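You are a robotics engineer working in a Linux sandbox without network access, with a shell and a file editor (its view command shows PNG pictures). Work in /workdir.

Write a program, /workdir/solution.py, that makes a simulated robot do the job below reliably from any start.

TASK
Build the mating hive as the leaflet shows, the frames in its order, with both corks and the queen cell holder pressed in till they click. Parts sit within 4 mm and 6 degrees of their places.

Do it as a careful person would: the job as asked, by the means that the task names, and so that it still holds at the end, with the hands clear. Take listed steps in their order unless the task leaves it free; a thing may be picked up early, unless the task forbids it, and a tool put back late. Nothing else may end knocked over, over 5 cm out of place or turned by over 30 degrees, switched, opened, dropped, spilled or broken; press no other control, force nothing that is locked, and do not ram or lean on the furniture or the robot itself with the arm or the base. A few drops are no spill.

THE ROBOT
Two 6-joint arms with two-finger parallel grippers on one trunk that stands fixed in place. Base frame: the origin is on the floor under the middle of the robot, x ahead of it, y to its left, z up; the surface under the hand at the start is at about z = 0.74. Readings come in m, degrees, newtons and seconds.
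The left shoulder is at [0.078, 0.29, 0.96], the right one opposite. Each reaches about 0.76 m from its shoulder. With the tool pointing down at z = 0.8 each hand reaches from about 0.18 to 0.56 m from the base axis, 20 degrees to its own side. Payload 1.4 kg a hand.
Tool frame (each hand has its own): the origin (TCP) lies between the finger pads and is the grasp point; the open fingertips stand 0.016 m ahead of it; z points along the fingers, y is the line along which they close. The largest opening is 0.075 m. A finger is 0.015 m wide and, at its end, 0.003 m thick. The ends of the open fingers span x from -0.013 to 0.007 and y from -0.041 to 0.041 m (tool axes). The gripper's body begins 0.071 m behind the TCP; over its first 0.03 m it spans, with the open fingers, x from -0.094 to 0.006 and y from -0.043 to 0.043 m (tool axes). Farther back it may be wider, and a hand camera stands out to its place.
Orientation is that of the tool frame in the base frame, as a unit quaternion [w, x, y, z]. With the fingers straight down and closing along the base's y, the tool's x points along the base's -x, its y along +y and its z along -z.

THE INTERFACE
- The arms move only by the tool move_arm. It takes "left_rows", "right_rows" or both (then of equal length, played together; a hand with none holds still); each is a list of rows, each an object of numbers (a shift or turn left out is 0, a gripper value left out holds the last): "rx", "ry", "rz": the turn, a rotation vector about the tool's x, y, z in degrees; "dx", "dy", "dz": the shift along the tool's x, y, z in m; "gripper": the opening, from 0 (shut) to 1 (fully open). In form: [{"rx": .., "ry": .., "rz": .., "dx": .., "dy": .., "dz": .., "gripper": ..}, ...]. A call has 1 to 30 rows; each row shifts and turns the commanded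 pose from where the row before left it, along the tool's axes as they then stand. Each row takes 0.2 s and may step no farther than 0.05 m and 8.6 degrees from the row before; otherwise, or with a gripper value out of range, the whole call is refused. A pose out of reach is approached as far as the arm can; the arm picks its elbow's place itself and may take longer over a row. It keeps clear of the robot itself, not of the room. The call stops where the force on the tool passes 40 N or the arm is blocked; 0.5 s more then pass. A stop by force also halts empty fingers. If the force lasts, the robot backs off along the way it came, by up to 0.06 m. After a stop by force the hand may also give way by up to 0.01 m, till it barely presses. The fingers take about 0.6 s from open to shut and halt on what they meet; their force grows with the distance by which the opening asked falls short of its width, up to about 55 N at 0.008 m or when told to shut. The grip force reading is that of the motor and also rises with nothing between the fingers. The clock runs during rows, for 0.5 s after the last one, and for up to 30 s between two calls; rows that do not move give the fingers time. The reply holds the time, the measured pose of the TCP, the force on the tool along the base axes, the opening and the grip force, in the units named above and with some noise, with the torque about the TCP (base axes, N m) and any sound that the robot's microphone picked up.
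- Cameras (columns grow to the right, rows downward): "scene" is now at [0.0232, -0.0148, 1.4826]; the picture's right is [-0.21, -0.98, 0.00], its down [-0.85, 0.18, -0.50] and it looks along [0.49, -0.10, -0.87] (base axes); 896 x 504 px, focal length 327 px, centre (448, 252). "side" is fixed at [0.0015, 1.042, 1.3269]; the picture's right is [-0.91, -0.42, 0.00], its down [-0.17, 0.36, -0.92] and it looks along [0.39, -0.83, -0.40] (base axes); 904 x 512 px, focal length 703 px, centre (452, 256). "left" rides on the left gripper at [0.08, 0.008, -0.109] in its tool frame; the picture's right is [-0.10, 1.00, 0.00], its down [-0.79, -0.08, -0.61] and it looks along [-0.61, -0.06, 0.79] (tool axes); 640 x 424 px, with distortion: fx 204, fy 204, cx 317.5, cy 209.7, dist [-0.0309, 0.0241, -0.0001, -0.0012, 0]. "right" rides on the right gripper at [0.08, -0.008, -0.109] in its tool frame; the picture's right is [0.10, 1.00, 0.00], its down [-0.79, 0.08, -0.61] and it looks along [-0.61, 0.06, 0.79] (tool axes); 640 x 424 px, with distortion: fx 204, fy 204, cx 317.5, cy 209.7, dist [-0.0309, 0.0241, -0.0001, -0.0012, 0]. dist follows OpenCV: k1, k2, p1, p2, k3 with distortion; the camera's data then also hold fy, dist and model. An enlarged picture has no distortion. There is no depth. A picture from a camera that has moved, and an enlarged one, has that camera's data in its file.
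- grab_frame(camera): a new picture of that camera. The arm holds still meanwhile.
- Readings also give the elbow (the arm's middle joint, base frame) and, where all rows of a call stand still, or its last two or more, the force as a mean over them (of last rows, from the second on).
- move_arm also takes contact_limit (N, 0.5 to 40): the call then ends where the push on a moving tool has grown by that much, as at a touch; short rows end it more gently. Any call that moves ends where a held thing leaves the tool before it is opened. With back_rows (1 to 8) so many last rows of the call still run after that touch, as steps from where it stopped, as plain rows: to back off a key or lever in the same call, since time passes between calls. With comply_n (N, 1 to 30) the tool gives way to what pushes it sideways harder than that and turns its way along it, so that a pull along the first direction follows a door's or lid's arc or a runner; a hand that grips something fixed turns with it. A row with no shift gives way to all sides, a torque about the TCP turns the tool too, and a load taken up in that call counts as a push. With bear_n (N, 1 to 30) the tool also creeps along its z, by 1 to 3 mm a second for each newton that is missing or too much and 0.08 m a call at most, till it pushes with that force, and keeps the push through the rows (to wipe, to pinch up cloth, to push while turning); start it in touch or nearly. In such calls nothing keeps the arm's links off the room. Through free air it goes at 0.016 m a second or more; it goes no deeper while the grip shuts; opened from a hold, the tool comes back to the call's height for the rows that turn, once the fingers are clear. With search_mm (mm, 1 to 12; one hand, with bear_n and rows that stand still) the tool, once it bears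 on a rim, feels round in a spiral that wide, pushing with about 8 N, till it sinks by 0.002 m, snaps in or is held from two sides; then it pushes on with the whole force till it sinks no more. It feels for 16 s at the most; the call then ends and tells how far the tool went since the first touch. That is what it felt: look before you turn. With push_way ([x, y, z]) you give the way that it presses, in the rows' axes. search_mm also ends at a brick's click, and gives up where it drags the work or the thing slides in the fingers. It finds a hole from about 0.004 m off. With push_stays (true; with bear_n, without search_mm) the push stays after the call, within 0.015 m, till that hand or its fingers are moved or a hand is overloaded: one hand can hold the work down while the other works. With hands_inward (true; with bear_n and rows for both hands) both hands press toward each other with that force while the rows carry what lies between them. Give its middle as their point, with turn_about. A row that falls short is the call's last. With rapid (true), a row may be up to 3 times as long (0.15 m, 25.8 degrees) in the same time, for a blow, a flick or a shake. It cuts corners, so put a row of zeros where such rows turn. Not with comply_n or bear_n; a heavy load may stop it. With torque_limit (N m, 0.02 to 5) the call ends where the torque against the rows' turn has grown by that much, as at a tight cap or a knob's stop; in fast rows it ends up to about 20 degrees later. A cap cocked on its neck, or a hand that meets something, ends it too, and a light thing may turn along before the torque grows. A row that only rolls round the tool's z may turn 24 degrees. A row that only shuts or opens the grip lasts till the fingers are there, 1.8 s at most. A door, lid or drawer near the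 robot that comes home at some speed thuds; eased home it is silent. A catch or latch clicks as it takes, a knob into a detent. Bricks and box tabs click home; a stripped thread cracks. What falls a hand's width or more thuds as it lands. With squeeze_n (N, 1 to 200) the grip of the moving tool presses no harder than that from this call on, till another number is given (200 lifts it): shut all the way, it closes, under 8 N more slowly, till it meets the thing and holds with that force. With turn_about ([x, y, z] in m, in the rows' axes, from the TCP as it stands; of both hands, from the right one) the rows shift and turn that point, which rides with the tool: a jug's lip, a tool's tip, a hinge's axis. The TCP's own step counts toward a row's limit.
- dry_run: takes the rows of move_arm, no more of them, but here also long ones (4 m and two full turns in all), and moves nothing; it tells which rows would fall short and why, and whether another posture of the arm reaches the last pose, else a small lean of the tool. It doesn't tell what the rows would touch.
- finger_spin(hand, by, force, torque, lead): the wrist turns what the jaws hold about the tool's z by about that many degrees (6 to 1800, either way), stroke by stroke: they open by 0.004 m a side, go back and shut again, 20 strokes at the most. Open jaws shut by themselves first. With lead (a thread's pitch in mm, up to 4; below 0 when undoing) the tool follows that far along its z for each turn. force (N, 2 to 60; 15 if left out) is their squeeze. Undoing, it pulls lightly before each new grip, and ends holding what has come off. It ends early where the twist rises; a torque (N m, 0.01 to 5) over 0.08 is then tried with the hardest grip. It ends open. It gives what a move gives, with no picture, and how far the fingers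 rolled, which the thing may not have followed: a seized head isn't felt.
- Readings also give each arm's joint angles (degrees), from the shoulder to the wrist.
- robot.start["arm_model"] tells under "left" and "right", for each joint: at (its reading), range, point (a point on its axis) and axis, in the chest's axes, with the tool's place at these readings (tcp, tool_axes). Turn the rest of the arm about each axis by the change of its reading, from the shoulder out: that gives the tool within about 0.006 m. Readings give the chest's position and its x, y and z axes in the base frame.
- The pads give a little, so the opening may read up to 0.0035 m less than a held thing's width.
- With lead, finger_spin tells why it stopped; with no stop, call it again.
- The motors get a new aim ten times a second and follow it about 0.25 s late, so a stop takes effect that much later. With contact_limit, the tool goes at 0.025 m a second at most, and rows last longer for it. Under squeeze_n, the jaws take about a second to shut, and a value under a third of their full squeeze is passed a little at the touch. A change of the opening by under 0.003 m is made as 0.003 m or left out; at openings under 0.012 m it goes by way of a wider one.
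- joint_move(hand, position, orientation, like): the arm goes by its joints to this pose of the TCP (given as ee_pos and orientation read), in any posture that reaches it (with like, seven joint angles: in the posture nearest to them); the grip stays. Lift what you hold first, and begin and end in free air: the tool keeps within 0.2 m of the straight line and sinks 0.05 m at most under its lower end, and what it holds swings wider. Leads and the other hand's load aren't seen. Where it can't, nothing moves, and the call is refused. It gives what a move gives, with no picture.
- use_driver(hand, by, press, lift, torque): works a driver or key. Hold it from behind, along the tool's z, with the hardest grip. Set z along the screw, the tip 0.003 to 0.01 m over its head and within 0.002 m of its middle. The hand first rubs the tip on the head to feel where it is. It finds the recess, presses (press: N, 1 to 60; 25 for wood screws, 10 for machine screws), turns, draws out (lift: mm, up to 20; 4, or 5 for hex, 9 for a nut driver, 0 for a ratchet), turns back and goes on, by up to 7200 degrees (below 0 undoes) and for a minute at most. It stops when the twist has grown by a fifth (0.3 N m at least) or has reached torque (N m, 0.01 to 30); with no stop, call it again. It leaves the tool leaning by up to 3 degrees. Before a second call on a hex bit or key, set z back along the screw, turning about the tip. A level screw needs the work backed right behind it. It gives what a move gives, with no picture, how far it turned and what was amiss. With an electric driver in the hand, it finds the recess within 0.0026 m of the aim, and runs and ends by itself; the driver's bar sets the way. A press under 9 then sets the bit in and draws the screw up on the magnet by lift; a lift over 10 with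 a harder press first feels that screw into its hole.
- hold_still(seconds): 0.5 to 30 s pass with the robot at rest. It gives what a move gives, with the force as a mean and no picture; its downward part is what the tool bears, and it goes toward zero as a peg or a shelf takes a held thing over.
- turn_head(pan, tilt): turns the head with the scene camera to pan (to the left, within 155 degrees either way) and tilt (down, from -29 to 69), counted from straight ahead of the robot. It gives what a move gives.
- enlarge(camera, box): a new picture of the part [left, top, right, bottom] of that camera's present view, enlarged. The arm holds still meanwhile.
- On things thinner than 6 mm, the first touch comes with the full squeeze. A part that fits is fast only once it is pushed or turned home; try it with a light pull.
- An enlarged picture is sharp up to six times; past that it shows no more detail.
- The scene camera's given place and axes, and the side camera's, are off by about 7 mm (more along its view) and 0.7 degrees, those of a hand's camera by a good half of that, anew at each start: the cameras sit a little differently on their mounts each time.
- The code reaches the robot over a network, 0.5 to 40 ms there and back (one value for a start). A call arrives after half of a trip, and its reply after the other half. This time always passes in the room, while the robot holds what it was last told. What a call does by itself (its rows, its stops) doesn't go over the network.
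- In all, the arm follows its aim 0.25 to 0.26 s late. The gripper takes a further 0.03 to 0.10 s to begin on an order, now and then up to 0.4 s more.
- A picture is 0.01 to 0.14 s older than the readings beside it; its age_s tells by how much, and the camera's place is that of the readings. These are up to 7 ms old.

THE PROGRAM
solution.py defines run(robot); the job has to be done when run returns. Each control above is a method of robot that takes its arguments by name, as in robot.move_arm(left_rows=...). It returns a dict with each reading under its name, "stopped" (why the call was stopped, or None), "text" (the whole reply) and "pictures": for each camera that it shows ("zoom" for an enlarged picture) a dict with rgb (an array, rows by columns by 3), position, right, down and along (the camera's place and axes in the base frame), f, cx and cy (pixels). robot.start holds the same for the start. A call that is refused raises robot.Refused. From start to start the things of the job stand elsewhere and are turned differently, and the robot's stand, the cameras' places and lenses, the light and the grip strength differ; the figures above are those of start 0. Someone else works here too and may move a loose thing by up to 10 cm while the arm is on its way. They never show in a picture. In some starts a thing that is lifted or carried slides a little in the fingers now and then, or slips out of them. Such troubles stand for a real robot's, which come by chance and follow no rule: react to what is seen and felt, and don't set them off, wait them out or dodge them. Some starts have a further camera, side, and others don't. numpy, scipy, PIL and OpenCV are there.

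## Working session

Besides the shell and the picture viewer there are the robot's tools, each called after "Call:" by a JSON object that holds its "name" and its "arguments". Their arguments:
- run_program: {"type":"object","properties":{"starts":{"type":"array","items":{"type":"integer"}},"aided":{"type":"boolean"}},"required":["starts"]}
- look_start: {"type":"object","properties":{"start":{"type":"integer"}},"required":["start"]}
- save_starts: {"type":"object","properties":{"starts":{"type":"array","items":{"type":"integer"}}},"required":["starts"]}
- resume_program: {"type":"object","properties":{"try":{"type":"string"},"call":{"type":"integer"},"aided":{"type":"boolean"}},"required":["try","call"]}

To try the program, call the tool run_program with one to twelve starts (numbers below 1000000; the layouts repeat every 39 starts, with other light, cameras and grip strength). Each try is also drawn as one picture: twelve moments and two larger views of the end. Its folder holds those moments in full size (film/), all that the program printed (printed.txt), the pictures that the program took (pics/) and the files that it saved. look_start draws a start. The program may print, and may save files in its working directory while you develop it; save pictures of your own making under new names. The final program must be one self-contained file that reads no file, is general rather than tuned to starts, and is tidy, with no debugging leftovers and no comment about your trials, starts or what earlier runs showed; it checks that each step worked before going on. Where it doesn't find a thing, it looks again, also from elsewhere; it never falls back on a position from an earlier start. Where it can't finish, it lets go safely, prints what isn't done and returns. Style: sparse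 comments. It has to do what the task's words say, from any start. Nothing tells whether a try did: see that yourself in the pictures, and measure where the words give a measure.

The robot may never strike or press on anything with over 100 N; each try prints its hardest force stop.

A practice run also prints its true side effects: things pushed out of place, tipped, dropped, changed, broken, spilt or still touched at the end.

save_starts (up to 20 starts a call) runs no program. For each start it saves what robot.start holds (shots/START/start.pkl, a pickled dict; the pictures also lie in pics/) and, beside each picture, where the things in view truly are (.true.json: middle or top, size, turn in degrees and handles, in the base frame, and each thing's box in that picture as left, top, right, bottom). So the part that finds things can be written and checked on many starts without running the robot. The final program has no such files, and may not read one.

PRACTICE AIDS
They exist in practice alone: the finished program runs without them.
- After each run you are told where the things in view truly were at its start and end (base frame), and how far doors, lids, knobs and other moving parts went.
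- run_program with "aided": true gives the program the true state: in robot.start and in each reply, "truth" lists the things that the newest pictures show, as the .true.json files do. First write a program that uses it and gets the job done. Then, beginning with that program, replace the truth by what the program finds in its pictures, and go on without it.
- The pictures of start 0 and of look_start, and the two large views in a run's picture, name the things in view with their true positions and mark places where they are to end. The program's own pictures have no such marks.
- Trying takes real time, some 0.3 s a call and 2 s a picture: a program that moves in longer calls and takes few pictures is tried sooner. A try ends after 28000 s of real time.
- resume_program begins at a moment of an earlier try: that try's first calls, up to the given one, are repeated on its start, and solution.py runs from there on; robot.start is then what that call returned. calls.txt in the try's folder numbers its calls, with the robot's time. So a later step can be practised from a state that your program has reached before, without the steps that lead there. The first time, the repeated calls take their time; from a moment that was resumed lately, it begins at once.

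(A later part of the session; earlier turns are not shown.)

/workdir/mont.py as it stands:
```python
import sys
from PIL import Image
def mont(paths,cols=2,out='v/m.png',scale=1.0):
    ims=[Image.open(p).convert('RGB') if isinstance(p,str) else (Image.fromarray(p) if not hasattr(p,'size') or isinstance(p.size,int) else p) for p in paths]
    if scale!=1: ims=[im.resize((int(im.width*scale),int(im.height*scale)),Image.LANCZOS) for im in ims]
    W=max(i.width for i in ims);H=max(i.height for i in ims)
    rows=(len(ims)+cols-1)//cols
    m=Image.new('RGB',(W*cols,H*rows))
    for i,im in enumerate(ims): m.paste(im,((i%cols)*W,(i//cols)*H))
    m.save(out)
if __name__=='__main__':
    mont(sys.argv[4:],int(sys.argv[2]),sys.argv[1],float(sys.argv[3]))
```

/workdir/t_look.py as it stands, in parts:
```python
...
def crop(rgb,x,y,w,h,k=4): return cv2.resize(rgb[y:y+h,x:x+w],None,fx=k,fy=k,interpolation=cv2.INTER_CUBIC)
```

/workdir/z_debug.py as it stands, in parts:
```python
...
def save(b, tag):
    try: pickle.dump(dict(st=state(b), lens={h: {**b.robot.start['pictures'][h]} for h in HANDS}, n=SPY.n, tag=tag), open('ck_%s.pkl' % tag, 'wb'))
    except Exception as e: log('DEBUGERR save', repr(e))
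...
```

```bash
cd /workdir; cat src/f_world.py; cat z_debug.py; cat lg.sh; cat t_o.py
```

```text
# ---------------------------------------------------------------- the job and the things on the table

FRAME_ORDER = ['feeder', 'honey frame', 'dark frame', 'dark frame', 'dark frame', 'honey frame', 'wax frame', 'dummy']
BAR_PAINT = {'feeder': 'green', 'honey frame': 'yellow', 'dark frame': 'red', 'wax frame': 'white', 'dummy': 'blue'}
ENTRANCE, VENT, CROWN = at(125, 0, 24) @ turn(Z, 90), at(-125, 0, 24) @ turn(Z, -90), at(0, 0, 116)

# The leaflet's steps: each part and its place in the hive, whose x points to the landing board.
STEPS = ([('side wall', at(0, 57, 24)), ('side wall', at(0, -57, 24)), ('vent wall', VENT), ('entrance wall', ENTRANCE),
          ('vent slide', VENT @ at(0, -7.2, 0)), ('entrance slide', ENTRANCE @ at(0, -7.2, 0))]
         + [(name, at(28 * k - 98, 0, 36) @ turn(Z, 90)) for k, name in enumerate(FRAME_ORDER)]
         + [('crown board', CROWN), ('cork', CROWN @ at(-84, 0, 0.2)), ('cork', CROWN @ at(84, 0, 0.2)),
            ('holder', CROWN @ at(0, 0, 6)), ('roof', at(0, 0, 118))])

# How far above its place a part is clear of what guides it (mm), and the turns that leave it the same.
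DEPTH = {'side wall': 104, 'vent wall': 104, 'entrance wall': 104, 'vent slide': 36, 'entrance slide': 36, 'crown board': 12,
         'cork': 6, 'holder': 23, 'roof': 25, **dict.fromkeys(BAR_PAINT, 80), 'feeder': 92}
GATE = {'holder': 6, 'roof': 10, **dict.fromkeys(BAR_PAINT, 12)}
BOARDS = ('side wall', 'vent wall', 'entrance wall', *BAR_PAINT)
PRESSED, ROUND = ('cork', 'holder'), ('cork', 'holder', 'crown board')
PARENT = {'vent slide': 'vent wall', 'entrance slide': 'entrance wall', 'cork': 'crown board', 'holder': 'crown board'}
TURNS = {'side wall': 2, 'crown board': 2, 'roof': 2, 'cork': 12, 'holder': 12, **dict.fromkeys(BAR_PAINT, 2)}


def alike(name, T):
    n = TURNS.get(name, 1)
    return [T @ turn(Z, 360 * k / n) for k in range(n)]


def landings(name, T):
    """The poses in which a part may be let go at its place. The roof may be set on one eave first, where the arm is too short."""
    tilts = [at(0, 68 * s, 10) @ turn(X, -s * a) @ at(0, -68 * s, -10) for a in (3, 6, 9) for s in BOTH if name == 'roof']
    return [S @ tilt for S in alike(name, T) for tilt in [np.eye(4)] + tilts]


def way_in(name):
    return [Z * (DEPTH[name] + 8) * s * MM for s in ((0.5, 1) if DEPTH[name] > 30 else (1,))]


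def way_out(thing):
    lift = 84 if thing.base and thing.base.name == 'rack' else 30
    return way_in(thing.name) if thing.base and thing.base.name == 'hive' else [Z * lift * MM]


def astray(part, T):
    """How far a part is from a place (mm). A frame sits either well or far too high, and a roof that is down can't be far aside."""
    return np.abs(part.off(T) * ((1, 1, 0.6) if part.name in BAR_PAINT else (0.45, 0.45, 0.9) if part.name == 'roof' else 1)).max()


def slack(thing):
    """The ways in which a thing may be off from where it is thought to be."""
    if thing.base is not None:
        play = {'stand': ((2.5, 0.6, 0.1), (1.2, 0.1, 0.4)), 'rack': ((1.5, 2, 0.2), (1.5, 0.1, 1))}
        return leeway(*play.get(thing.base.name, ((0.6, 0.6, 0.2 if thing.home else 2), (0.4, 0.4, 0.3))), thing.T)
    if thing.name not in DEPTH:
        return leeway((2.5, 2.5, 0.2), (0.03, 0.03, 0.7))
    level = thing.T[2, 2] > 0.999 and thing.sure
    return leeway((3, 3, 0.3), (0.2, 0.2, 1.5)) if level else leeway((3, 3, 1.5), (4, 4, 4))


RACK_SLOTS = [at(0, 36 * k - 126, 12) for k in range(8)]
STAND_SLOTS = [('side wall', at(0, 50, 8)), ('side wall', at(0, 98, 8)), ('entrance wall', at(62, 0, 8)), ('vent wall', at(-62, 0, 8))]
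ANY_FRAME = frame_shape('any', [block(102, 15, (68, 80), 'any'), block(88, 14, (0, 68), 'comb')])
TOP_BAR = {name: frame_shape(paint, [block(102, 20 if name == 'feeder' else 15, (68, 80), paint)]) for name, paint in BAR_PAINT.items()}
WALL = Shape([block((0, 1000), (-300, 0), (1690, 1700), 'black')])
PLATFORM = Shape([block((-150, 164), 910, (800, 857), 'grey')])

FLAT = [Y, -Y]
SLIDE_RESTS = [(0, 1, .4), (0, 1, -.1), -Y, X, -X, (.8, .6, .2), (-.8, .6, .2)]
RESTS = {'entrance slide': SLIDE_RESTS, 'vent slide': SLIDE_RESTS, 'holder': [X], 'cork': [Z, X]}


def rests(name, fallen=False):
    """The ways in which a thing may lie on the table."""
    ups = RESTS.get(name, [Z])
    if fallen and name in BOARDS:
        ups = [Z] + FLAT
    if fallen and name == 'holder':
        ups = ups + [-Z]
    return [[Thing(name, SHAPES[name], lying(SHAPES[name], up))] for up in ups]


def filled(name, content):
    return [[Thing(name, SHAPES[name], np.eye(4))] + [Thing(n, SHAPES.get(n, ANY_FRAME), T) for n, T in content]]


def upright(T, z=None):
    return pose((T[0, 3], T[1, 3], T[2, 3] if z is None else z), turn(Z, yaw_of(T)))


def grounded(view, T):
    """The pose moved along the line of sight till it stands on the table."""
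    eye = view.T[:3, 3]
    return pose(eye + (T[:3, 3] - eye) * (TABLE_Z - eye[2]) / (T[2, 3] - eye[2]), upright(T))


class World:
    """What is known of the things on the table."""

    def __init__(self):
        self.things, self.site, self.due, self.platform = [], None, STEPS[0], Thing('platform', PLATFORM, np.eye(4))
        self.level, self.table = np.eye(4), np.zeros((0, 2))

    def __getitem__(self, name):
        return next((t for t in self.things if t.name == name), None)

    def known(self, but=()):
        return [t for t in self.things if t.T is not None and t not in but]

    def place(self, local):
        """Where a place in the hive will be once the hive stands at its site."""
        return (self['hive'].T if self.site is None else self.site) @ local

    def room(self, but=(), step=None):
        """The room as it is, or as it will be when the step with that part's name begins."""
        things = self.known(but)
        if step is not None:
            done = list(itertools.takewhile(lambda s: s[0] != step, STEPS))
            done.append(('hive', np.eye(4)))
            things = [t for t in things if t.name not in dict(done)] + [Thing(n, SHAPES[n], self.place(T)) for n, T in done]
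        edge = min([-0.7] + [t.corners[:, 1].min() for t in self.known()]) - 0.02
        return Room(things + [Thing('wall', WALL, pose(Y * edge))], self.platform.T)

    def top(self):
        """The sides of the part of the table that has been seen, bare or with things on it."""
        self.table = np.vstack([self.table] + [t.corners[:, :2] for t in self.known() if t.centre[2] < 0.82 and t.sure])
        hull = ConvexHull(self.table)
        self.table = self.table[hull.vertices]
        return hull.equations

    def on_top(self):
        """A test of whether places are on the table, or as good as."""
        top = self.top()
        return lambda x: anywhere(x) & np.all(x[:, :2] @ top[:, :2].T + top[:, 2] < 0.06, 1)

    def family(self, thing):
        base = thing.base or thing
        return [base] + [t for t in self.known() if t.base is base]

    def add(self, things):
        for t in things[1:]:
            t.base = things[0]
        things[0].stood = things[0].T
        self.things += things

    def survey(self, view):
        """Finds the big things in a picture of the whole table and levels the camera by them."""
        colours, self.things = Colours(view, [self.platform]), self.known([self['leaflet']])
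        for groups, least in ((rests('roof'), 0.6), (rests('crown board'), 0.6), (rests('hive'), 0.6), (filled('stand', STAND_SLOTS), 0.65),
                              (filled('rack', [('', T) for T in RACK_SLOTS]), 0.5)):
            if self[groups[0][0].name] is None:
                merit, things = find(colours, groups, self.known() + [self.platform], good=least + 0.4)
                if merit > least:
                    self.add(self.read_rack(colours, things[0]) if things[0].name == 'rack' else things)
            colours.cover(self.known())
        bases = [t for t in self.known() if t.base is None]
        for base in bases:
            self.move(base, grounded(view, base.T))
        for wide, slack in ((True, 3), (False, 3), (False, 2)):
            unknowns = [Unknown([view], view.T[:3, 3], leeway((0, 0, 7), (0.5, 0.5, 0)))]
            unknowns += [Unknown(self.family(b), b.centre, leeway((slack, slack, 0), (0, 0, 0.5))) for b in bases]
            fit([view], self.known(), [self.platform], unknowns, 120, wide)
        for base in bases:
            base.stood = base.T
        self.level = inv(view.told) @ view.T
        self.add([Thing('leaflet', SHAPES['leaflet'], find_leaflet(colours))])
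        colours.cover([self['leaflet']])
        fit([view], [self.platform], self.known(), [Unknown([self.platform], PLATFORM.high * (1, 0, 1), leeway((6.5, 0, 0), (0, 0, 0.7)))])
        if abs(self.platform.T[0, 3]) > 0.014:
            self.platform.T = np.eye(4)
        grid = np.stack(np.meshgrid(np.arange(0.16, 0.8, 0.005), np.arange(-0.76, 0.5, 0.005), [TABLE_Z]), -1)[:, :, 0]
        wood = ndimage.median_filter((colours.like(0) * colours.open).ravel()[colours.index(grid)], 5) > 0.25
        ours = np.all(grid[..., :2] @ self.top()[:, :2].T + self.top()[:, 2] < 0, -1)
        table = ndimage.binary_propagation(ours, mask=ours | ndimage.binary_opening(wood | ours, np.ones((7, 7))))
        self.table = np.vstack([self.table, grid[ndimage.binary_erosion(table, np.ones((3, 3)), 4), :2]])

    def review(self, view):
        """Checks the known things against a new picture of the whole table, and finds again what has moved."""
        def fits(kin, ways):
            before = [t.T for t in kin]
            shares = fit([view], kin, self.known(kin) + [self.platform], [Unknown(kin, kin[0].centre, ways)], 200, tries=2)
            good = merit_of(shares) > 0.55 or sum(n for _, n in shares.values()) < 20 and kin[0].sure
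            if not good or gap(before[0], kin[0].T)[0] < 3 * MM:
                for t, T in zip(kin, before):
                    t.T = T
            return good

        things = self.known([self['leaflet']])
        fit([view], things, [self.platform], [Unknown([view], view.T[:3, 3], leeway(2, 0.15))], 120)
        self['leaflet'].T = find_leaflet(Colours(view, things + [self.platform]))
        for base in [t for t in things if t.base is None]:
            kin = self.family(base)
            if not fits(kin, leeway((4, 4, 0), (0, 0, 2))):
                if base.name in DEPTH:
                    self.things.remove(base)
                else:
                    self.trace(view, base, [self.platform])
        for part in [t for t in self.known() if t.base is not None and not t.sure]:
            part.sure = fits([part], leeway((2, 1, 1), (1, 1, 1), part.T))
            if not part.sure:
                self.things.remove(part)
        part = Thing(self.due[0], SHAPES[self.due[0]], self['hive'].T @ self.due[1])
        part.sure = False
        if part.name in self.missing() and fits([part], leeway((1, 1, 2), 1, part.T)):
            part.base, part.sure = self['hive'], True
            self.things.append(part)
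        self.search(view, fallen=True)

    def trace(self, view, base, hiders):
        """Looks for a thing, with all that it holds, near where it was."""
        kin = self.family(base)
        origin, hiders = inv(upright(base.T, TABLE_Z)), self.known(kin) + hiders
        merit, found = find(Colours(view, hiders), [[Thing(t.name, t.shape, origin @ t.T) for t in kin]], hiders, around(base.centre, 0.15))
        if merit > 0.6:
            self.move(base, grounded(view, found[0].T))
            base.stood = base.T if gap(base.T, base.stood)[0] > 0.052 else base.stood
        return merit > 0.6

    def move(self, base, T):
        M = T @ np.linalg.inv(base.T)
        for t in self.family(base):
            t.T = M @ t.T

    @staticmethod
    def read_rack(colours, rack):
        """Tells the frames in the rack by the paint of their top bars, and which slots are empty."""
        like = np.zeros((len(RACK_SLOTS), len(FRAME_ORDER)))
        for k, slot in enumerate(RACK_SLOTS):
            bar = colours.index(carry(rack.T @ slot, [(x * MM, 0, 0.08) for x in range(-48, 49, 2)]))
            like[k] = [np.percentile(colours.like(PAINTS.index(BAR_PAINT[name])).ravel()[bar], 70) for name in FRAME_ORDER]
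        things = [rack]
        for k, n in zip(*linear_sum_assignment(-np.log(like + 0.003))):
            frame = Thing(FRAME_ORDER[n], SHAPES[FRAME_ORDER[n]], rack.T @ RACK_SLOTS[k])
            bar = Thing('bar', TOP_BAR[frame.name], frame.T)
            if merit_of(fit([colours.view], [bar], [rack], [Unknown([bar], bar.centre, leeway((1.5, 1.5, 0), (0, 0, 1)))], 200)) > 0.25:
                things.append(frame)
        return things

    def missing(self):
        names = [name for name, _ in STEPS] + ['tray']
        for t in self.known():
            if t.name in names:
                names.remove(t.name)
        return names

    def search(self, view, hiders=(), fallen=False, least=0.5):
        """Looks in a picture for the loose parts that aren't known yet, and takes the plainest first."""
        hiders = [self.platform] + list(hiders)
        colours = Colours(view, self.known() + hiders)
        found = {}
        while self.missing():
            for name in self.missing():
                if name not in found:
                    lean = 10 if 'slide' in name else 0.5 if name == 'tray' else 4 if name in PRESSED or fallen else 0.5
                    found[name] = find(colours, rests(name, fallen), self.known() + hiders, self.on_top() if name in PRESSED else anywhere, lean)
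            merit, things = found.pop(max(self.missing(), key=lambda n: found[n][0]))
            if merit < least:
                break
            thing = things[0]
            thing.sure, thing.T = merit > 0.72, Room(self.known()).settled(thing, view.T[:3, 3])
            self.add(things)
            colours.cover(things)
            found = {n: f for n, f in found.items() if f[1] is None
                     or np.linalg.norm(f[1][0].centre - thing.centre) > thing.shape.radius + f[1][0].shape.radius}

    def nooks(self, eye):
        """Spots on the table where a part may lie, those that can't be seen from eye first."""
        spots = np.array(list(itertools.product(np.arange(0.15, 0.76, 0.016), np.arange(-0.8, 0.5, 0.016), [TABLE_Z + 0.008])))
        room = self.room([t for t in self.known() if not t.sure])
        spots = spots[self.on_top()(spots) & room.over(spots[:, None], 1)]
        return spots, np.where(room.shows(eye, spots + 0.006 * unit(eye - spots.mean(0)) * (-1, -1, 0)), 0.02, 1)


# ======== dev only
import pickle, time, os, sys, traceback
from PIL import Image
np.set_printoptions(precision=1, suppress=True, linewidth=200)
LOG = open('log.txt', 'w'); T00 = time.time()
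class Spy:
    def __init__(s, robot): s.r = robot; s.n = 0; s.start = robot.start; s.Refused = robot.Refused; s.last = robot.start
    def __getattr__(s, k):
        def f(**kw):
            if time.time() - T00 > CAP: raise TimeoutError
            s.n += 1
            try: r = getattr(s.r, k)(**kw)
            except s.Refused as e: log('SNAG REFUSED', k, str(e)[:200]); raise
            if 'clock' in r and k not in ('enlarge', 'grab_frame'): s.last = r
            if r.get('truth'): s.truth = r['truth']
            if r.get('stopped'): log('STOPPED', r['stopped'])
            t = r.get('text', '')
            if 'bear_n' in kw: log('BEAR', {k: v for k, v in kw.items() if 'rows' not in k}, [ln[:400] for ln in t.split('\n') if not ln.startswith(('left_', 'right_', 'chest', 'head', 'clock'))])
            else:
                for ln in t.split('\n'):
                    if any(w in ln.lower() for w in ('sound', 'click', 'thud', 'heard', 'short', 'crack')): log('TEXT', ln[:200])
            return r
        return f
def log(*a): print('%4d' % SPY.n, *a, file=LOG, flush=True)
def draw(v, things, hiders=(), most=1500):
    im = v.rgb.copy()
    e = Edges(v, things, hiders, 4, most)
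    if len(e.uv):
        f, s = e.match(np.zeros(len(e.uv)), 2)
        for (u, w), ok in zip(np.round(e.uv).astype(int), (np.abs(f) < 1.6) & (s > 0.15)):
            im[w:w + 2, u:u + 2] = (0, 255, 255) if ok else (255, 0, 255)
    return im
def d6(A, B):
    D = inv(A) @ B
    return np.r_[D[:3, 3] * 1e3, np.degrees(rotvec(D))]
def w6(A, B): return np.r_[(B - A)[:3, 3] * 1e3, np.degrees(rotvec(B @ inv(A)))]
def wrap(cls, name, before=None, after=None):
    f = getattr(cls, name)
    def g(*a, **k):
        try: c = before(*a, **k) if before else None
        except Exception as e: log('DEBUGERR', name, repr(e)); c = None
        r = f(*a, **k)
        try:
            if after: after(c, r, *a, **k)
        except Exception as e: log('DEBUGERR', name, repr(e))
        return r
    setattr(cls, name, g)
def _pic(c, r, arm, *a, **k): arm.lastview = r
wrap(Arm, 'picture', after=_pic)
TN = {'feeder': 'frame feeder', 'dark frame': 'dark comb frame', 'wax frame': 'wax sheet frame', 'dummy': 'dummy board', 'roof': 'hive roof'}
def truth_line(b, ts):
    out = ''
    tr = SPY.truth['things'] if isinstance(SPY.truth, dict) else SPY.truth
    for t in ts:
        if t is None: continue
        c = [(np.linalg.norm(np.array(e['centre']) - t.centre), e) for e in tr if 'centre' in e and TN.get(t.name, t.name) == e.get('name')]
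        if c:
            d, e = min(c, key=lambda x: x[0]); out += ' T:%s%s' % (t.name[:4], ((t.centre - e['centre']) * 1e3).round())
    return out
def _b(b, arm, pts, target=None, *a, **k): return arm.T, arm.G, target and target.T, time.process_time(), state(b), (arm.hand, pts, target and b.world.things.index(target), a, k)
def _a(c, r, b, arm, pts, target=None, *a, **k):
    sh = r; held = r.get(arm.load, (0, 0))
    s = 'look %s f%d arm%s m%.2f' % (arm.hand[0], arm.lastview.f, w6(c[0], arm.T), merit_of(sh) if sh else -1)
    if target is not None: s += ' | %s %.2f/%d %s' % (target.name, *sh.get(target, (0, 0)), w6(c[2], target.T))
    if arm.load is not None and arm.bias: s += ' bias%+.0f' % arm.bias
    if arm.load is not None: s += ' | held %.2f/%d %s' % (*held, d6(c[1], arm.G))
    if getattr(SPY.__dict__.get('truth'), '__len__', None): s += truth_line(b, [arm.load, target])
    bad = ['%s %.2f/%d' % (t.name, *v) for t, v in sh.items() if v[0] < 0.3 and v[1] >= 40 and t is not target and t is not arm.load]
    log(s, *(['BAD'] + bad if bad else []), '%.1fs' % (time.process_time() - c[3]))
    pickle.dump(dict(st=c[4], args=c[5], after=state(b), pic={**arm.lastview.pic, 'rgb': cv2.imencode('.png', arm.lastview.rgb, [cv2.IMWRITE_PNG_COMPRESSION, 1])[1]}), open('l%04d.pkl' % SPY.n, 'wb'))
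wrap(Builder, 'look', _b, _a)
wrap(View, '__init__', after=lambda c, r, v, pic: setattr(v, 'pic', {k: pic[k] for k in ('f', 'cx', 'cy', 'position', 'along', 'down')}))
_fit = fit
def fit(views, things, hiders, unknowns, *a, **k):
    r = _fit(views, things, hiders, unknowns, *a, **k)
    if sys._getframe(1).f_code.co_name == 'oversee':
        v = views[0]
        log('OVERSEE load %.2f/%d kin %.2f/%d' % (*r[things[0]], merit_of({t: r[t] for t in things[1:]}), sum(r[t][1] for t in things[1:])), [u.ways @ u.x * np.repeat([1e3, 57.3], 3) for u in unknowns])
        Image.fromarray(draw(v, things, hiders, 700)).save('o%04d.jpg' % SPY.n, quality=85)
    return r
def _oa(c, r, b, arm):
    h = b.world['hive']; out = ''
    if getattr(SPY.__dict__.get('truth'), '__len__', None):
        tr = SPY.truth['things'] if isinstance(SPY.truth, dict) else SPY.truth
        out = [(e['name'], e.get('centre'), e.get('turn', e.get('yaw'))) for e in tr if e['name'] in ('hive roof', 'crown board') or 'base' in e['name'] or 'floor' in e['name']]
    log('  hive moved', w6(c, h.T), 'rel', (arm.load.centre - h.T[:3, 3]) * 1e3, 'yaw %.1f' % ((yaw_of(arm.load.T) - yaw_of(h.T) + 90) % 180 - 90), out)
wrap(Builder, 'oversee', lambda b, arm: b.world['hive'].T, _oa)
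def _g(c, r, arm, T, *a, **k): log('  glide', arm.hand[0], 'err', w6(T, arm.T), 'F', arm.force)
wrap(Arm, 'glide', after=_g)
wrap(Arm, 'grip', after=lambda c, r, arm, *w: log('  grip', arm.hand[0], np.array(w) * 1e3, '->%.1f' % (arm.width * 1e3)))
wrap(Builder, 'go', lambda *a: time.process_time(), lambda c, r, b, arm, q, *a: log('  go', arm.hand[0], q.round(0), 'qerr', arm.q - q, 'sag', arm.sag, '%.1fs' % (time.process_time() - c)))
wrap(Arm, 'bear', lambda arm, *a, **k: arm.T, lambda c, r, arm, *a, **k: log('  bear moved', w6(c, arm.T), 'F', arm.force, 'tool z', arm.T[:3, 2], 'w %.1f' % (arm.width * 1e3)))
def note(name):
    wrap(Builder, name, lambda b, *a: log('NOTE', name, *[getattr(x, 'name', getattr(x, 'hand', '')) for x in a], *[x.centre * 1e3 for x in a if isinstance(x, Thing)], *[x for x in a if isinstance(x, list) and len(x) < 3]))
for _n in ('fetch', 'set_aside', 'shove', 'scan', 'press', 'put_aside', 'hand_over', 'set_down', 'finish', 'prepare'): note(_n)
wrap(Slider, 'best', after=lambda c, p, sl, *a: log('NOTE slide', p.kind, p.cost, p.chain and p.chain.hand, p.S is not None and w6(sl.thing.T, p.S)))
def _cf(b, arm, part, place): log('  before confirm', w6(place(), part.T)); return place
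wrap(Builder, 'confirm', _cf)
def _se(c, r, w, view, *a, **k):
    log('NOTE search', [(t.name, t.centre * 1e3, t.T[2, :3], t.sure) for t in w.things if t not in c], 'missing', w.missing())
    Image.fromarray(draw(view, w.known(), most=400)).save('s%04d.jpg' % SPY.n, quality=85)
wrap(World, 'search', lambda w, *a, **k: list(w.things), _se)
def _p(c, p, pl, starts, *a):
    if np.isfinite(p.cost):
        G = p.hold.G; log('PLAN', pl.name, p.chain.hand, p.kind, '%.1f' % p.cost, carry(G, [0, 0, .008]) * 1e3, 'xyz'[np.abs(G[:3, 1]).argmax()], 'z', G[:3, 2], 'S', p.S[:3, 3] * 1e3, '%.1fs' % (time.process_time() - c))
    else: log('PLAN', pl.name, 'NONE', [len(h) for h in starts.values()])
wrap(Planner, 'plan', lambda *a: time.process_time(), _p)
wrap(Builder, 'insert', after=lambda c, r, b, arm, *a: log('INSERTED', 'clicked' * arm.clicked))
wrap(Arm, 'find_fingers', lambda arm: arm.eye, lambda c, r, arm: log('fingers', r, d6(c, arm.eye)))
def _rv(c, r, w, view):
    log('REVIEW missing', w.missing(), [(t.name, t.centre * 1e3) for t in w.known() if t not in c or gap(c[t], t.T)[0] > 0.002])
    Image.fromarray(draw(view, w.known(), most=400)).save('r%04d.jpg' % SPY.n, quality=85)
wrap(World, 'review', lambda w, v: {t: t.T for t in w.known()}, _rv)
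wrap(Builder, 'recover', lambda b: log('RECOVER'))
def _sn(s, *a):
    Exception.__init__(s, *a); log('SNAG', *a, [f.name for f in traceback.extract_stack() if f.name not in ('g', '_sn', 'persist')][-5:])
Snag.__init__ = _sn
def state(b):
    w = b.world; idx = {id(t): i for i, t in enumerate(w.things)}
    return pickle.dumps(dict(things=[{**{k: v for k, v in t.__dict__.items() if k not in ('shape', 'base')}, 'base': idx.get(id(t.base))} for t in w.things],
              platform=w.platform.T, world={k: v for k, v in w.__dict__.items() if k not in ('things', 'platform')}, builder={k: v for k, v in b.__dict__.items() if k not in ('robot', 'world', 'arms', 'tried', 'attempt', 'homes')},
              arms=[{**{k: v for k, v in a.__dict__.items() if k not in ('robot', 'other', 'load', 'lastview', 'view', 'hold', 'source')}, 'load': idx.get(id(a.load)), 'hold': a.hold.__dict__ if a.load else None} for a in b.arms]))
def save(b, tag):
    try: pickle.dump(dict(st=state(b), lens={h: {**b.robot.start['pictures'][h]} for h in HANDS}, n=SPY.n, tag=tag), open('ck_%s.pkl' % tag, 'wb'))
    except Exception as e: log('DEBUGERR save', repr(e))
def restore(b, st):
    st = pickle.loads(st); w = b.world; w.things = []
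    for d in st['things']:
        t = Thing(d['name'], SHAPES[d['name']]); t.__dict__.update(d); w.things.append(t)
    for t in w.things: t.base = None if t.base is None else w.things[t.base]
    w.platform.T = st.get('platform', np.eye(4)); w.__dict__.update(st['world']); b.__dict__.update(st['builder'])
    for a, d in zip(b.arms, st['arms']):
        a.__dict__.update(d)
        if a.load is not None: a.load = w.things[a.load]; a.hold = Holds(**a.hold)
def load(robot, st):
    robot.start = {**robot.start, 'pictures': st['lens']}
    b = Builder(robot); restore(b, st['st'])
    for a in b.arms: a.note(robot.start)
    return b
def run(robot):
    global SPY
    skip = SKIP + PER.get(tuple(robot.start['left_ee_pos']), [])
    SPY = robot = Spy(robot)
    try:
        if CKPT:
            st = pickle.loads(CKPT); SPY.n = st['n']; b = load(robot, st); first = int(st['tag'])
        else:
            b = Builder(robot); b.begin(); first = -1; log('platform', w6(np.eye(4), b.world.platform.T), [a.shift * 1e3 for a in b.arms])
        if first < 0 and -1 not in skip:
            save(b, '-1')
            try: b.persist(b.prepare)
            except Snag as e: log('SKIPPED prepare', e)
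        for k, (name, local) in enumerate(STEPS):
            if k < first or k > LAST or k in skip: continue
            save(b, '%02d' % k); log('STEP', k, name, 'real %.0fs clock %.0f' % (time.time() - T00, SPY.last['clock']))
            try: b.persist(b.step, name, local)
            except Snag as e:
                if any(a.load for a in b.arms) or 'wall' in name or 'crown' in name: raise
                log('SKIPPED', name, e); print('SKIPPED', name)
        save(b, '%02d' % (LAST + 1))
        b.persist(b.put_back)
    except Exception as e:
        log('FAILED', traceback.format_exc()[-900:]); save(b, 'fail'); print('FAILED', repr(e)[:200])
    if time.time() - T00 < CAP: b.finish()
    log('END real %.0fs' % (time.time() - T00), [(t.name, t.centre * 1e3) for t in b.world.known() if t.name in ('hive', 'roof')])
#!/bin/bash
# lg.sh run [from to] : summary, or details between call numbers
if [ -z "$2" ]; then grep -E 'STEP|SNAG|DEBUGERR|REVIEW|INSERTED|STOPPED|TEXT|SKIPPED|END|NOTE|BEAR|FAILED|Error' runs/$1/log.txt | sed -E 's/np.float64//g; s/([0-9]\.[0-9]{4})[0-9]+/\1/g; s/array//g' | cut -c1-${W:-170}
else awk -v a=$2 -v b=$3 '$1>=a && $1<=b' runs/$1/log.txt | sed -E 's/ +/ /g; s/\[ /[/g; s/ \]/]/g; s/-0\. /0 /g; s/-0\.\]/0]/g; s/\. / /g; s/ [0-9.]+s$//' | cut -c1-${W:-170}; fi
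"""t_o.py run n,n,.. [cols scale]: overlays of looks -> /tmp/m.jpg"""
exec(open('t_look.py').read())
exec(zs[zs.index('def draw'):zs.index('def d6')])
ims=[]
for n in sys.argv[2].split(','):
    b,arm,v,d=L(sys.argv[1],int(n))
    ims.append(draw(v,[t for t in b.world.known() if t.name!='leaflet'],gripper(arm.T,arm.width)+gripper(arm.other.T,arm.other.width)) if len(sys.argv)<6 else v.rgb)
c=int(sys.argv[3]) if len(sys.argv)>3 else 2; k=float(sys.argv[4]) if len(sys.argv)>4 else 1
ims+=[ims[0]*0]*(-len(ims)%c)
Image.fromarray(cv2.resize(np.vstack([np.hstack(ims[i:i+c]) for i in range(0,len(ims),c)]),None,fx=k,fy=k,interpolation=cv2.INTER_AREA if k<1 else cv2.INTER_CUBIC)).save('/tmp/m.jpg',quality=88)
```

```bash
cd /workdir; sed -n 112,178p src/h_plan.py; cat t_look.py; ls runs | tail -30
```

```text
            G = G @ at(0, (y.min() + y.max()) / 2)
            cost += 1 + (skew / 22) ** 2 + depth / 10 + (np.ptp(wider) - np.ptp(y)) / 4
            rows.append((G, width * MM, min(np.ptp(y) + 13, 75) * MM, cost, G))
    return Holds(*zip(*rows))


@functools.cache
def pushes(name):
    """Poses of the shut fingers with their tips on the top of a part."""
    return Holds(*zip(*[(pose(Z * SHAPES[name].high[2], turn(Z, yaw) @ turn(Y, 180 + lean)) @ at(0, 0, -16), 0, 0, abs(lean) / 5)
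                        for yaw in range(0, 360, 15) for lean in (-30, -20, -10, 0, 10, 20, 30)]))


@functools.cache
def outline(name):
    return dots(SHAPES[name], 12, 0)[0]


@functools.cache
def stations():
    """Poses in mid air at which a part may pass from hand to hand."""
    rng = np.random.default_rng(0)
    n = 3000
    S = np.tile(np.eye(4), (n, 1, 1))
    lean = Rotation.from_rotvec(rng.standard_normal((n, 3)) * rng.choice([0.15, 0.5, 2], (n, 1)))
    S[:, :3, :3] = (lean * Rotation.from_rotvec(np.outer(rng.uniform(0, 2 * np.pi, n), Z))).as_matrix()
    S[:, :3, 3] = rng.uniform((0.28, -0.12, 0.92), (0.48, 0.12, 1.08), (n, 3))
    return S


class Plan:
    """The next thing to do with a part: the hold to take on it, and then where to bring it."""

    def __init__(self, cost=np.inf, chain=None, hold=None, kind=None, S=None, taker=None, take=None, end=None):
        self.cost, self.chain, self.hold, self.kind, self.S, self.taker, self.take = cost, chain, hold, kind, S, taker, take
        self.end, self.then = end, None


def cheapest(plans):
    return min(plans, key=lambda p: p.cost, default=Plan())


def some_of(holds, count):
    """A mixed choice of the better holds."""
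    return holds[np.argsort(holds.cost + RNG.uniform(0, 2, len(holds)))[:count]]


class Planner:
    """Finds a way to bring a part to one of its places, directly, from hand to hand or by way of the table."""

    def __init__(self, chains, room, name, places, way_in, top):
        self.chains, self.room, self.name, self.places, self.way_in, self.top = chains, room, name, np.array(places), way_in, top

    def strain(self, chain, holds, S, way, care=1):
        """The joints along a way and at the stand-off, and the cost of reach and weight, for pairs of holds and poses."""
        T = S @ holds.G
        Ts = np.stack([T, T @ at(0, 0, -STAND_OFF / 2), T @ at(0, 0, -STAND_OFF)] + [pose(d) @ T for d in way], 1)
        q, room = chain.solve(Ts)
        q, room = q.reshape(len(T), -1, 6), room.reshape(len(T), -1).min(1)
        lever = (S[:, :3, :3] @ (SHAPES[self.name].centre - holds.G[:, :3, 3])[..., None])[..., 0]
        twist = np.abs(np.sum(np.cross(lever, Z) * T[:, :3, 1], 1)) * WEIGHT.get(self.name, 0)
        cost = care * (16 - room).clip(0) ** 2 / 48 + twist / 0.03 + 1.2 * (1 + T[:, 2, 2])
        for G in chain.mishaps[self.name]:
            cost += 0.3 + 1.5 * np.exp(-np.sum(((holds.G - G)[:, :3] / (0.6, 0.6, 0.6, 0.025)) ** 2, (1, 2)))
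        return q, np.where((room > 3) & (np.abs(q - q[:, :1]).max((1, 2)) < 60), cost, np.inf)

    def rate(self, chain, holds, poses, way, care=1):
exec(open('dev2.py').read())
zs=open('z_debug.py').read()
exec(zs[zs.index('def d6'):zs.index('def wrap')]);exec(zs[zs.index('def restore'):zs.index('def load(')])
class R:
    start=pickle.load(open('shots/3/start.pkl','rb'))
def getlook(path,after=False):
    d=pickle.load(open(path,'rb'));b=Builder(R);restore(b,d['after' if after else 'st'])
    pic={**d['pic'],'rgb':cv2.imdecode(d['pic']['rgb'],1)}
    arm=b.arms[HANDS.index(d['args'][0])];v=View(pic);v.T=arm.T@arm.eye
    return b,arm,v,d
def L(run,n,after=True): return getlook('runs/%s/l%04d.pkl'%(run,n),after)
def crop(rgb,x,y,w,h,k=4): return cv2.resize(rgb[y:y+h,x:x+w],None,fx=k,fy=k,interpolation=cv2.INTER_CUBIC)
019_start23
019_start24
019_start25
019_start26
019_start27
019_start28
019_start29
019_start30
019_start31
020_start21
020_start22
020_start23
020_start24
020_start25
020_start27
020_start29
020_start30
021_start32
021_start33
021_start34
021_start35
021_start36
021_start37
021_start38
021_start59
021_start63
021_start64
021_start69
021_start70
022_start3
```

```bash
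cd /workdir; for s in 32 33 34 35 36 37 38 59 63 64 69 70; do echo "$s snaps $(grep -c 'heard: snap' runs/021_start$s/log.txt) snags $(grep -c SNAG runs/021_start$s/log.txt) $(grep END runs/021_start$s/log.txt | cut -c1-60)"; done; W=200 ./lg.sh 021_start64 | tail -12; n=$(grep 'STEP 18' runs/021_start64/log.txt | awk '{print $1}'); W=220 ./lg.sh 021_start64 $n 9999
```

```text
32 snaps 0 snags 9  299 END real 1365s [('roof', array([ 622. , -664.9,  775.9]
33 snaps 3 snags 2  821 END real 3218s [('roof', array([ 543.2, -248.4,  893.6]
34 snaps 0 snags 11  585 END real 2141s [('hive', array([ 549.6, -267.8,  804. ]
35 snaps 3 snags 5  968 END real 3568s [('roof', array([554.8, -97.6, 894.2])),
36 snaps 3 snags 6  851 END real 3215s [('roof', array([ 491.1, -142.3,  894.1]
37 snaps 3 snags 12 1012 END real 3727s [('roof', array([ 497.2, -188. ,  893.8]
38 snaps 0 snags 13  983 END real 5000s [('roof', array([ 478.8, -578.1,  775.9]
59 snaps 3 snags 0  751 END real 2751s [('roof', array([ 480.6, -203.2,  893.8]
63 snaps 3 snags 1  843 END real 3063s [('roof', array([ 439.5, -188.8,  894.4]
64 snaps 3 snags 1  776 END real 2704s [('roof', array([ 483.7, -244.2,  894. ]
69 snaps 3 snags 9 1042 END real 3897s [('roof', array([ 537.3, -184.8,  893.7]
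70 snaps 3 snags 3  937 END real 3357s [('roof', array([560.2, -84.9, 893.7])),
 657 BEAR {'bear_n': 30, 'push_way': [0.1730, 0.0074, 0.9848]} ["right joints allow a turn about the tool's z of: [170.0, -70.0]"]
 659 NOTE press cork  [ 487.9 -328.1  869.5]
 666 BEAR {'bear_n': 30, 'push_way': [0.1789, 0.0043, 0.9838]} ["right joints allow a turn about the tool's z of: [150.0, -80.0]", 'heard: snap']
 668 STEP 17 holder real 2315s clock 1490
 687 NOTE set_down left 
 726 INSERTED 
 726 NOTE press holder  [ 488.9 -244.   859.3]
 737 BEAR {'bear_n': 30, 'push_way': [0.1698, 0.0016, 0.9854]} ["right joints allow a turn about the tool's z of: [130.0, -110.0]", 'heard: snap']
 739 STEP 18 roof real 2544s clock 1656
 774 INSERTED 
 774 NOTE finish
 776 END real 2704s [('roof', ([ 483.7, -244.2,  894. ])), ('hive', ([ 483.4, -258.1,  804. ]))]
 739 look r f513 arm[-0.1 -0.6 1.2 -0.2 -0.1 -0.4] m0.64 | holder 0.89/119 [-0.3 0.4 0.1 0 -0.2 0.]
 739 STEP 18 roof real 2544s clock 1656
 739 PLAN roof right place 5.9 [0.4 0 62.4] y z [-0.7 0 -0.7] S [489.4 -242.5 865.1]
 740 grip r [38.] ->38.0
 742 go r [-28 54 60 44 128 54.] qerr [0.3 0.6 -1.5 0.7 0 -0.3] sag [-0.2 -1.6 -0.2 1.7 0.3 0.2]
 743 look r f210 arm[2.8 5.2 -2.4 0.9 -0.3 0.5] m0.96 | roof 0.98/319 [-0.2 -0.8 0 -0.2 0 0.1]
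 744 go r [-29 55 62 39 129 53.] qerr [0.1 0.6 -0.4 -0.2 0.2 0.1] sag [-0.3 -2.2 0.2 1.9 0.1 0.1]
 745 look r f210 arm[-0.4 -0.6 -0.4 0.1 -0.1 -0.1] m0.92 | roof 0.95/306 [0.4 0.3 0.1 -0.1 0.1 0.2]
 746 glide r err [-0.1 0.2 2.4 -0.4 0.1 -0.8] F [-4.1 3.3 1.2]
 747 look r f210 arm[0.9 0.1 -0.2 0.2 -0.1 0.1] m0.93 | roof 0.96/290 [-0.6 1.3 0 -0.2 0 0]
 748 glide r err [-1 0.1 -0.8 -0.1 0.4 -0.5] F [3.3 -1.4 -0.2]
 749 look r f210 arm[-0.2 0.2 -0.9 0.1 0.1 0.] m0.92 | roof 0.95/281 [-0.2 0.5 0.1 0 0 0]
 750 grip r [30 22 17 0 0.] ->19.7
 751 glide r err [-4.1 2.9 -5.9 0.7 0.9 0.1] F [0.4 0.7 -3.4]
 752 look r f210 arm[0 0 0 0 0 0.] m0.91 | held 0.94/314 [0 0 0.5 0.3 -0.2 0.1]
 755 go r [-7 2 104 75 45 -99.] qerr [0 -1.2 3 -1.7 1 0.5] sag [-0.3 -1 -2.8 3.6 -0.9 -0.4]
 756 look r f210 arm[0.3 0.2 0.7 0 -0.1 0.] m0.91 | hive 0.36/17 [0 0 0 0 0 0.1] | held 0.96/310 [0.2 0.1 -0.3 0 -0.1 -0.1]
 757 go r [-5 32 68 80 44 -96.] qerr [-0.2 -0.1 0.1 0.2 0 -0.1] sag [-0.1 -0.9 -2.9 3.4 -0.9 -0.2]
 758 look r f210 arm[-1.4 0 -0.3 0 0.3 0] m0.91 | hive 0.00/0 [0 0 0 0 0 0.] | held 0.96/314 [0.2 0 -0.2 -0.1 0 0]
 759 OVERSEE load 0.66/414 kin 0.58/881 [array([-0.3, -2.1, 0 , 0 , 0 , -0.1]), array([2.7, 1.3, 0.3, -0.1, 0 , -0.1])]
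 759 hive moved [-3.1 -3 0 0.1 0.1 0.1] rel [-8.1 2.3 210.5] yaw -0.3 
 760 glide r err [0.7 0.5 -0.2 -0.2 0 0.] F [1.1 0.2 -1.]
 761 glide r err [1.4 0.2 -0.1 0.1 0.2 0.2] F [4.2 -0.7 -0.6]
 762 look r f210 arm[0 0 0 0 0 0.] m0.92 | hive 0.00/0 [0 0 0 0 0 0.] | held 0.95/322 [0.2 0.1 -0.2 -0.1 0 0]
 763 OVERSEE load 0.71/418 kin 0.49/418 [array([2.2, 1.5, 0 , 0 , 0 , -0.1]), array([1.9, 1.9, 0.1, 0 , -0.1, 0.2])]
 763 hive moved [0.2 -0.2 0 0 0 -0.2] rel [-3.4 0.7 174.8] yaw 0.4 
 764 glide r err [-0.1 0.7 0.6 -0.1 -0.2 0] F [1.3 -1.8 -0.9]
 765 look r f210 arm[0 0 0 0 0 0.] m0.95 | hive 0.00/0 [0 0 0 0 0 0.] | held 0.97/320 [0 0 0 0 0 0.]
 766 OVERSEE load 0.70/413 kin 0.42/515 [array([0.6, 3.7, 0 , 0 , 0 , -0.6]), array([2.5, 1.2, 0.5, 0 , -0.1, -0.1])]
 766 OVERSEE load 0.70/413 kin 0.44/501 [array([1.6, 3.7, 0 , 0 , 0 , -0.2]), array([2.5, 1.2, 0.5, 0 , -0.1, -0.1])]
 766 hive moved [0 0 0 0 0 0.] rel [-4.6 0.7 175.4] yaw -0.0 
 768 look r f210 arm[0 0 0 0 0 0.] m0.91 | hive 0.00/0 [0 0 0 0 0 0.] | held 0.93/324 [-0.2 0 0.2 0 0 0]
 769 OVERSEE load 0.67/413 kin 0.47/395 [array([-0.5, 3.5, 0 , 0 , 0 , -0.8]), array([2 , 1.9, 0.3, 0 , 0 , 0.1])]
 769 hive moved [-2.3 1.7 0 0 0 -0.9] rel [-0.3 -2.6 159.7] yaw 0.6 
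 770 glide r err [0.7 -0.9 1.9 0.2 0.1 0.1] F [5 -1.9 4.6]
 771 glide r err [0.1 -0.2 0.7 0 -0.2 -0.1] F [-3.3 0.5 -2.7]
 772 grip r [22 38.] ->37.7
 773 glide r err [1.1 1.9 2 0.5 -0.4 -0.2] F [-3.5 1.9 -0.4]
 773 before confirm [1.1 -0.8 -1.4 0.2 0 0.]
 774 look r f210 arm[-1.6 2.9 -2.8 0.4 0.8 0] m0.55 | roof 0.58/312 [-0.4 0.7 0.8 0.2 -0.6 -0.1]
 774 INSERTED 
 774 NOTE finish
 776 go r [-110 0 65 85 90 0.] qerr [1.3 -4.4 5.6 -2.1 -0.2 0.7] sag [-1.6 3.1 -7.7 4.8 -0.7 -0.8]
 776 END real 2704s [('roof', array([483.7, -244.2, 894.])), ('hive', array([483.4, -258.1, 804.]))]
```

```bash
cd /workdir; ls runs/021_start64 | grep -v '^l0' | head -60; ls runs/021_start64/film; python3 mont.py /tmp/m.jpg 2 1.0 runs/021_start64/o0759.jpg runs/021_start64/o0763.jpg runs/021_start64/o0766.jpg runs/021_start64/o0769.jpg
```

```text
calls.txt
ck_-1.pkl
ck_00.pkl
ck_01.pkl
ck_02.pkl
ck_03.pkl
ck_04.pkl
ck_05.pkl
ck_06.pkl
ck_07.pkl
ck_08.pkl
ck_09.pkl
ck_10.pkl
ck_100.pkl
ck_11.pkl
ck_12.pkl
ck_13.pkl
ck_14.pkl
ck_15.pkl
ck_16.pkl
ck_17.pkl
ck_18.pkl
film
film.png
log.txt
o0759.jpg
o0763.jpg
o0766.jpg
o0769.jpg
pics
printed.txt
r0262.jpg
s0013.jpg
s0262.jpg
s0264.jpg
solution.py
00_0s.png
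01_58s.png
02_124s.png
03_182s.png
04_267s.png
05_418s.png
06_588s.png
07_910s.png
08_1067s.png
09_1249s.png
10_1546s.png
11_1746s.png
```

View /tmp/m.jpg

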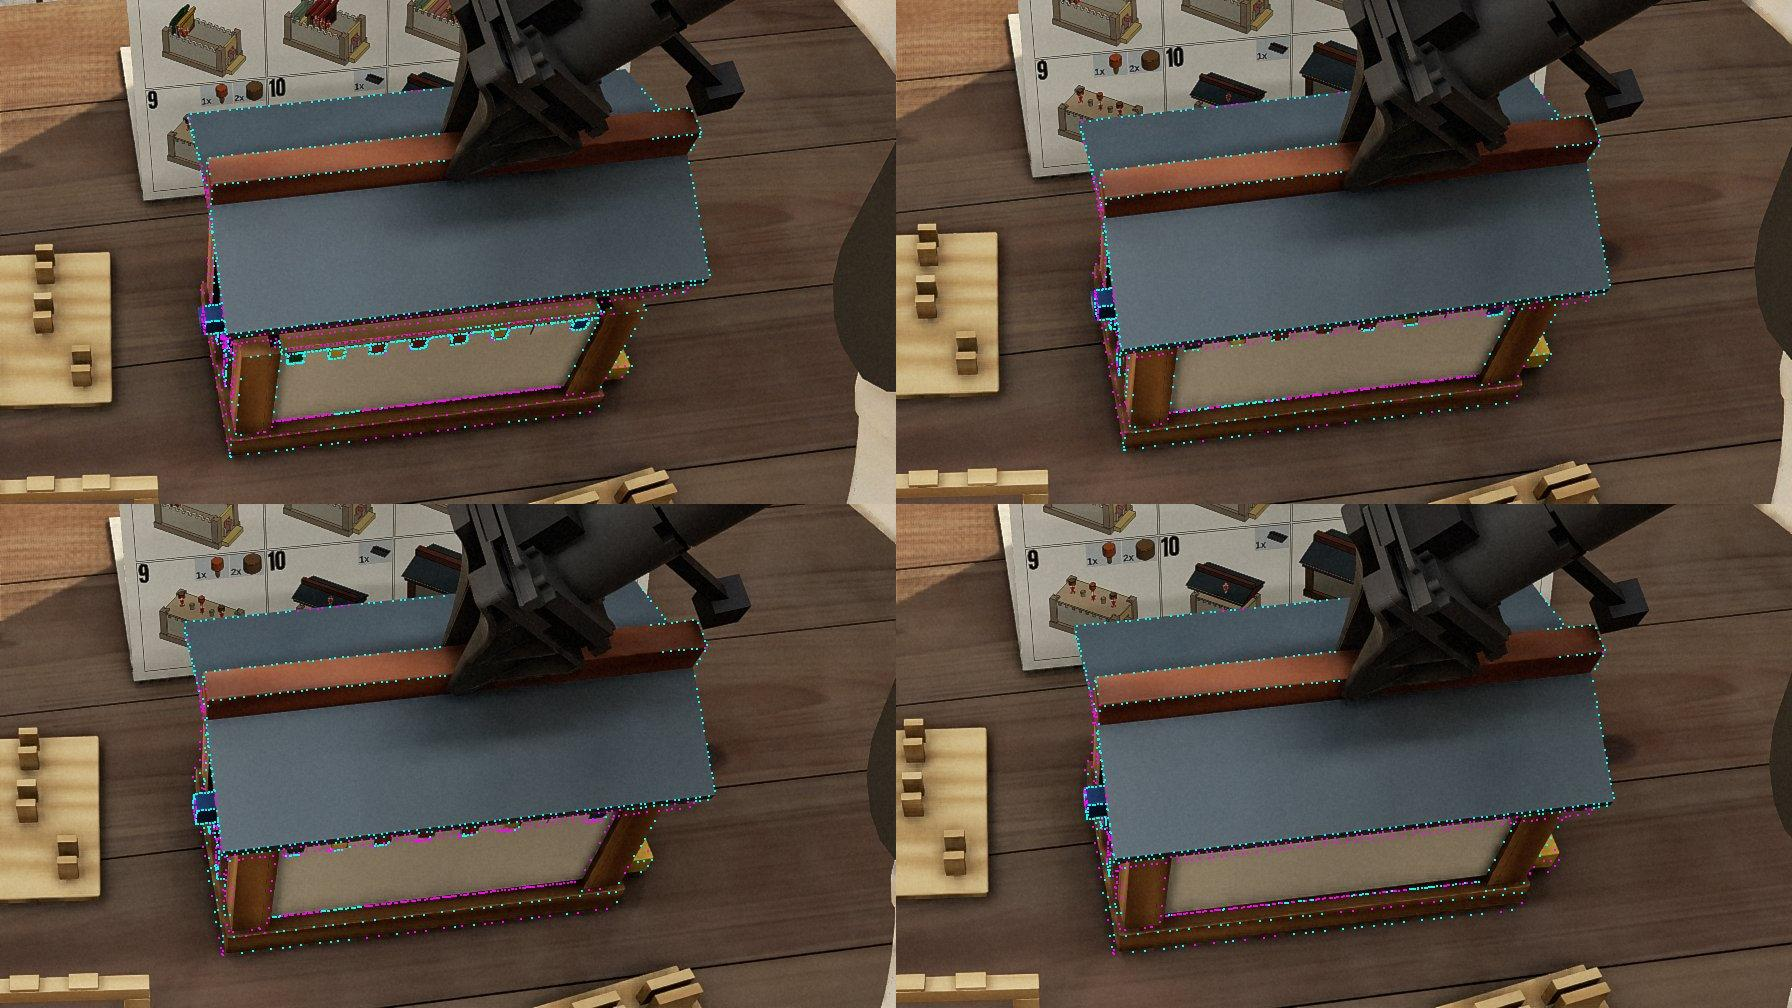

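```bash
cd /workdir; python3 -c "
from PIL import Image
im=Image.open('runs/021_start64/film.png'); print(im.size)
w,h=im.size
im.crop((0,int(h*0.55),w,h)).convert('RGB').save('/tmp/m.jpg',quality=90)
"; ls runs/021_start64/pics | tail -5; tail -12 runs/021_start64/calls.txt | cut -c1-250
```

```text
(1280, 1000)
828_zoom.png
829_zoom.json
829_zoom.png
834_zoom.json
834_zoom.png
765 1717.2 s enlarge
766 1718.5 s enlarge
767 1725.4 s move_arm
768 1725.4 s enlarge
769 1726.8 s enlarge
770 1728.8 s move_arm
771 1729.7 s move_arm
772 1731.0 s move_arm
773 1732.7 s move_arm
774 1732.8 s enlarge
775 1740.2 s move_arm
776 1746.3 s move_arm
```

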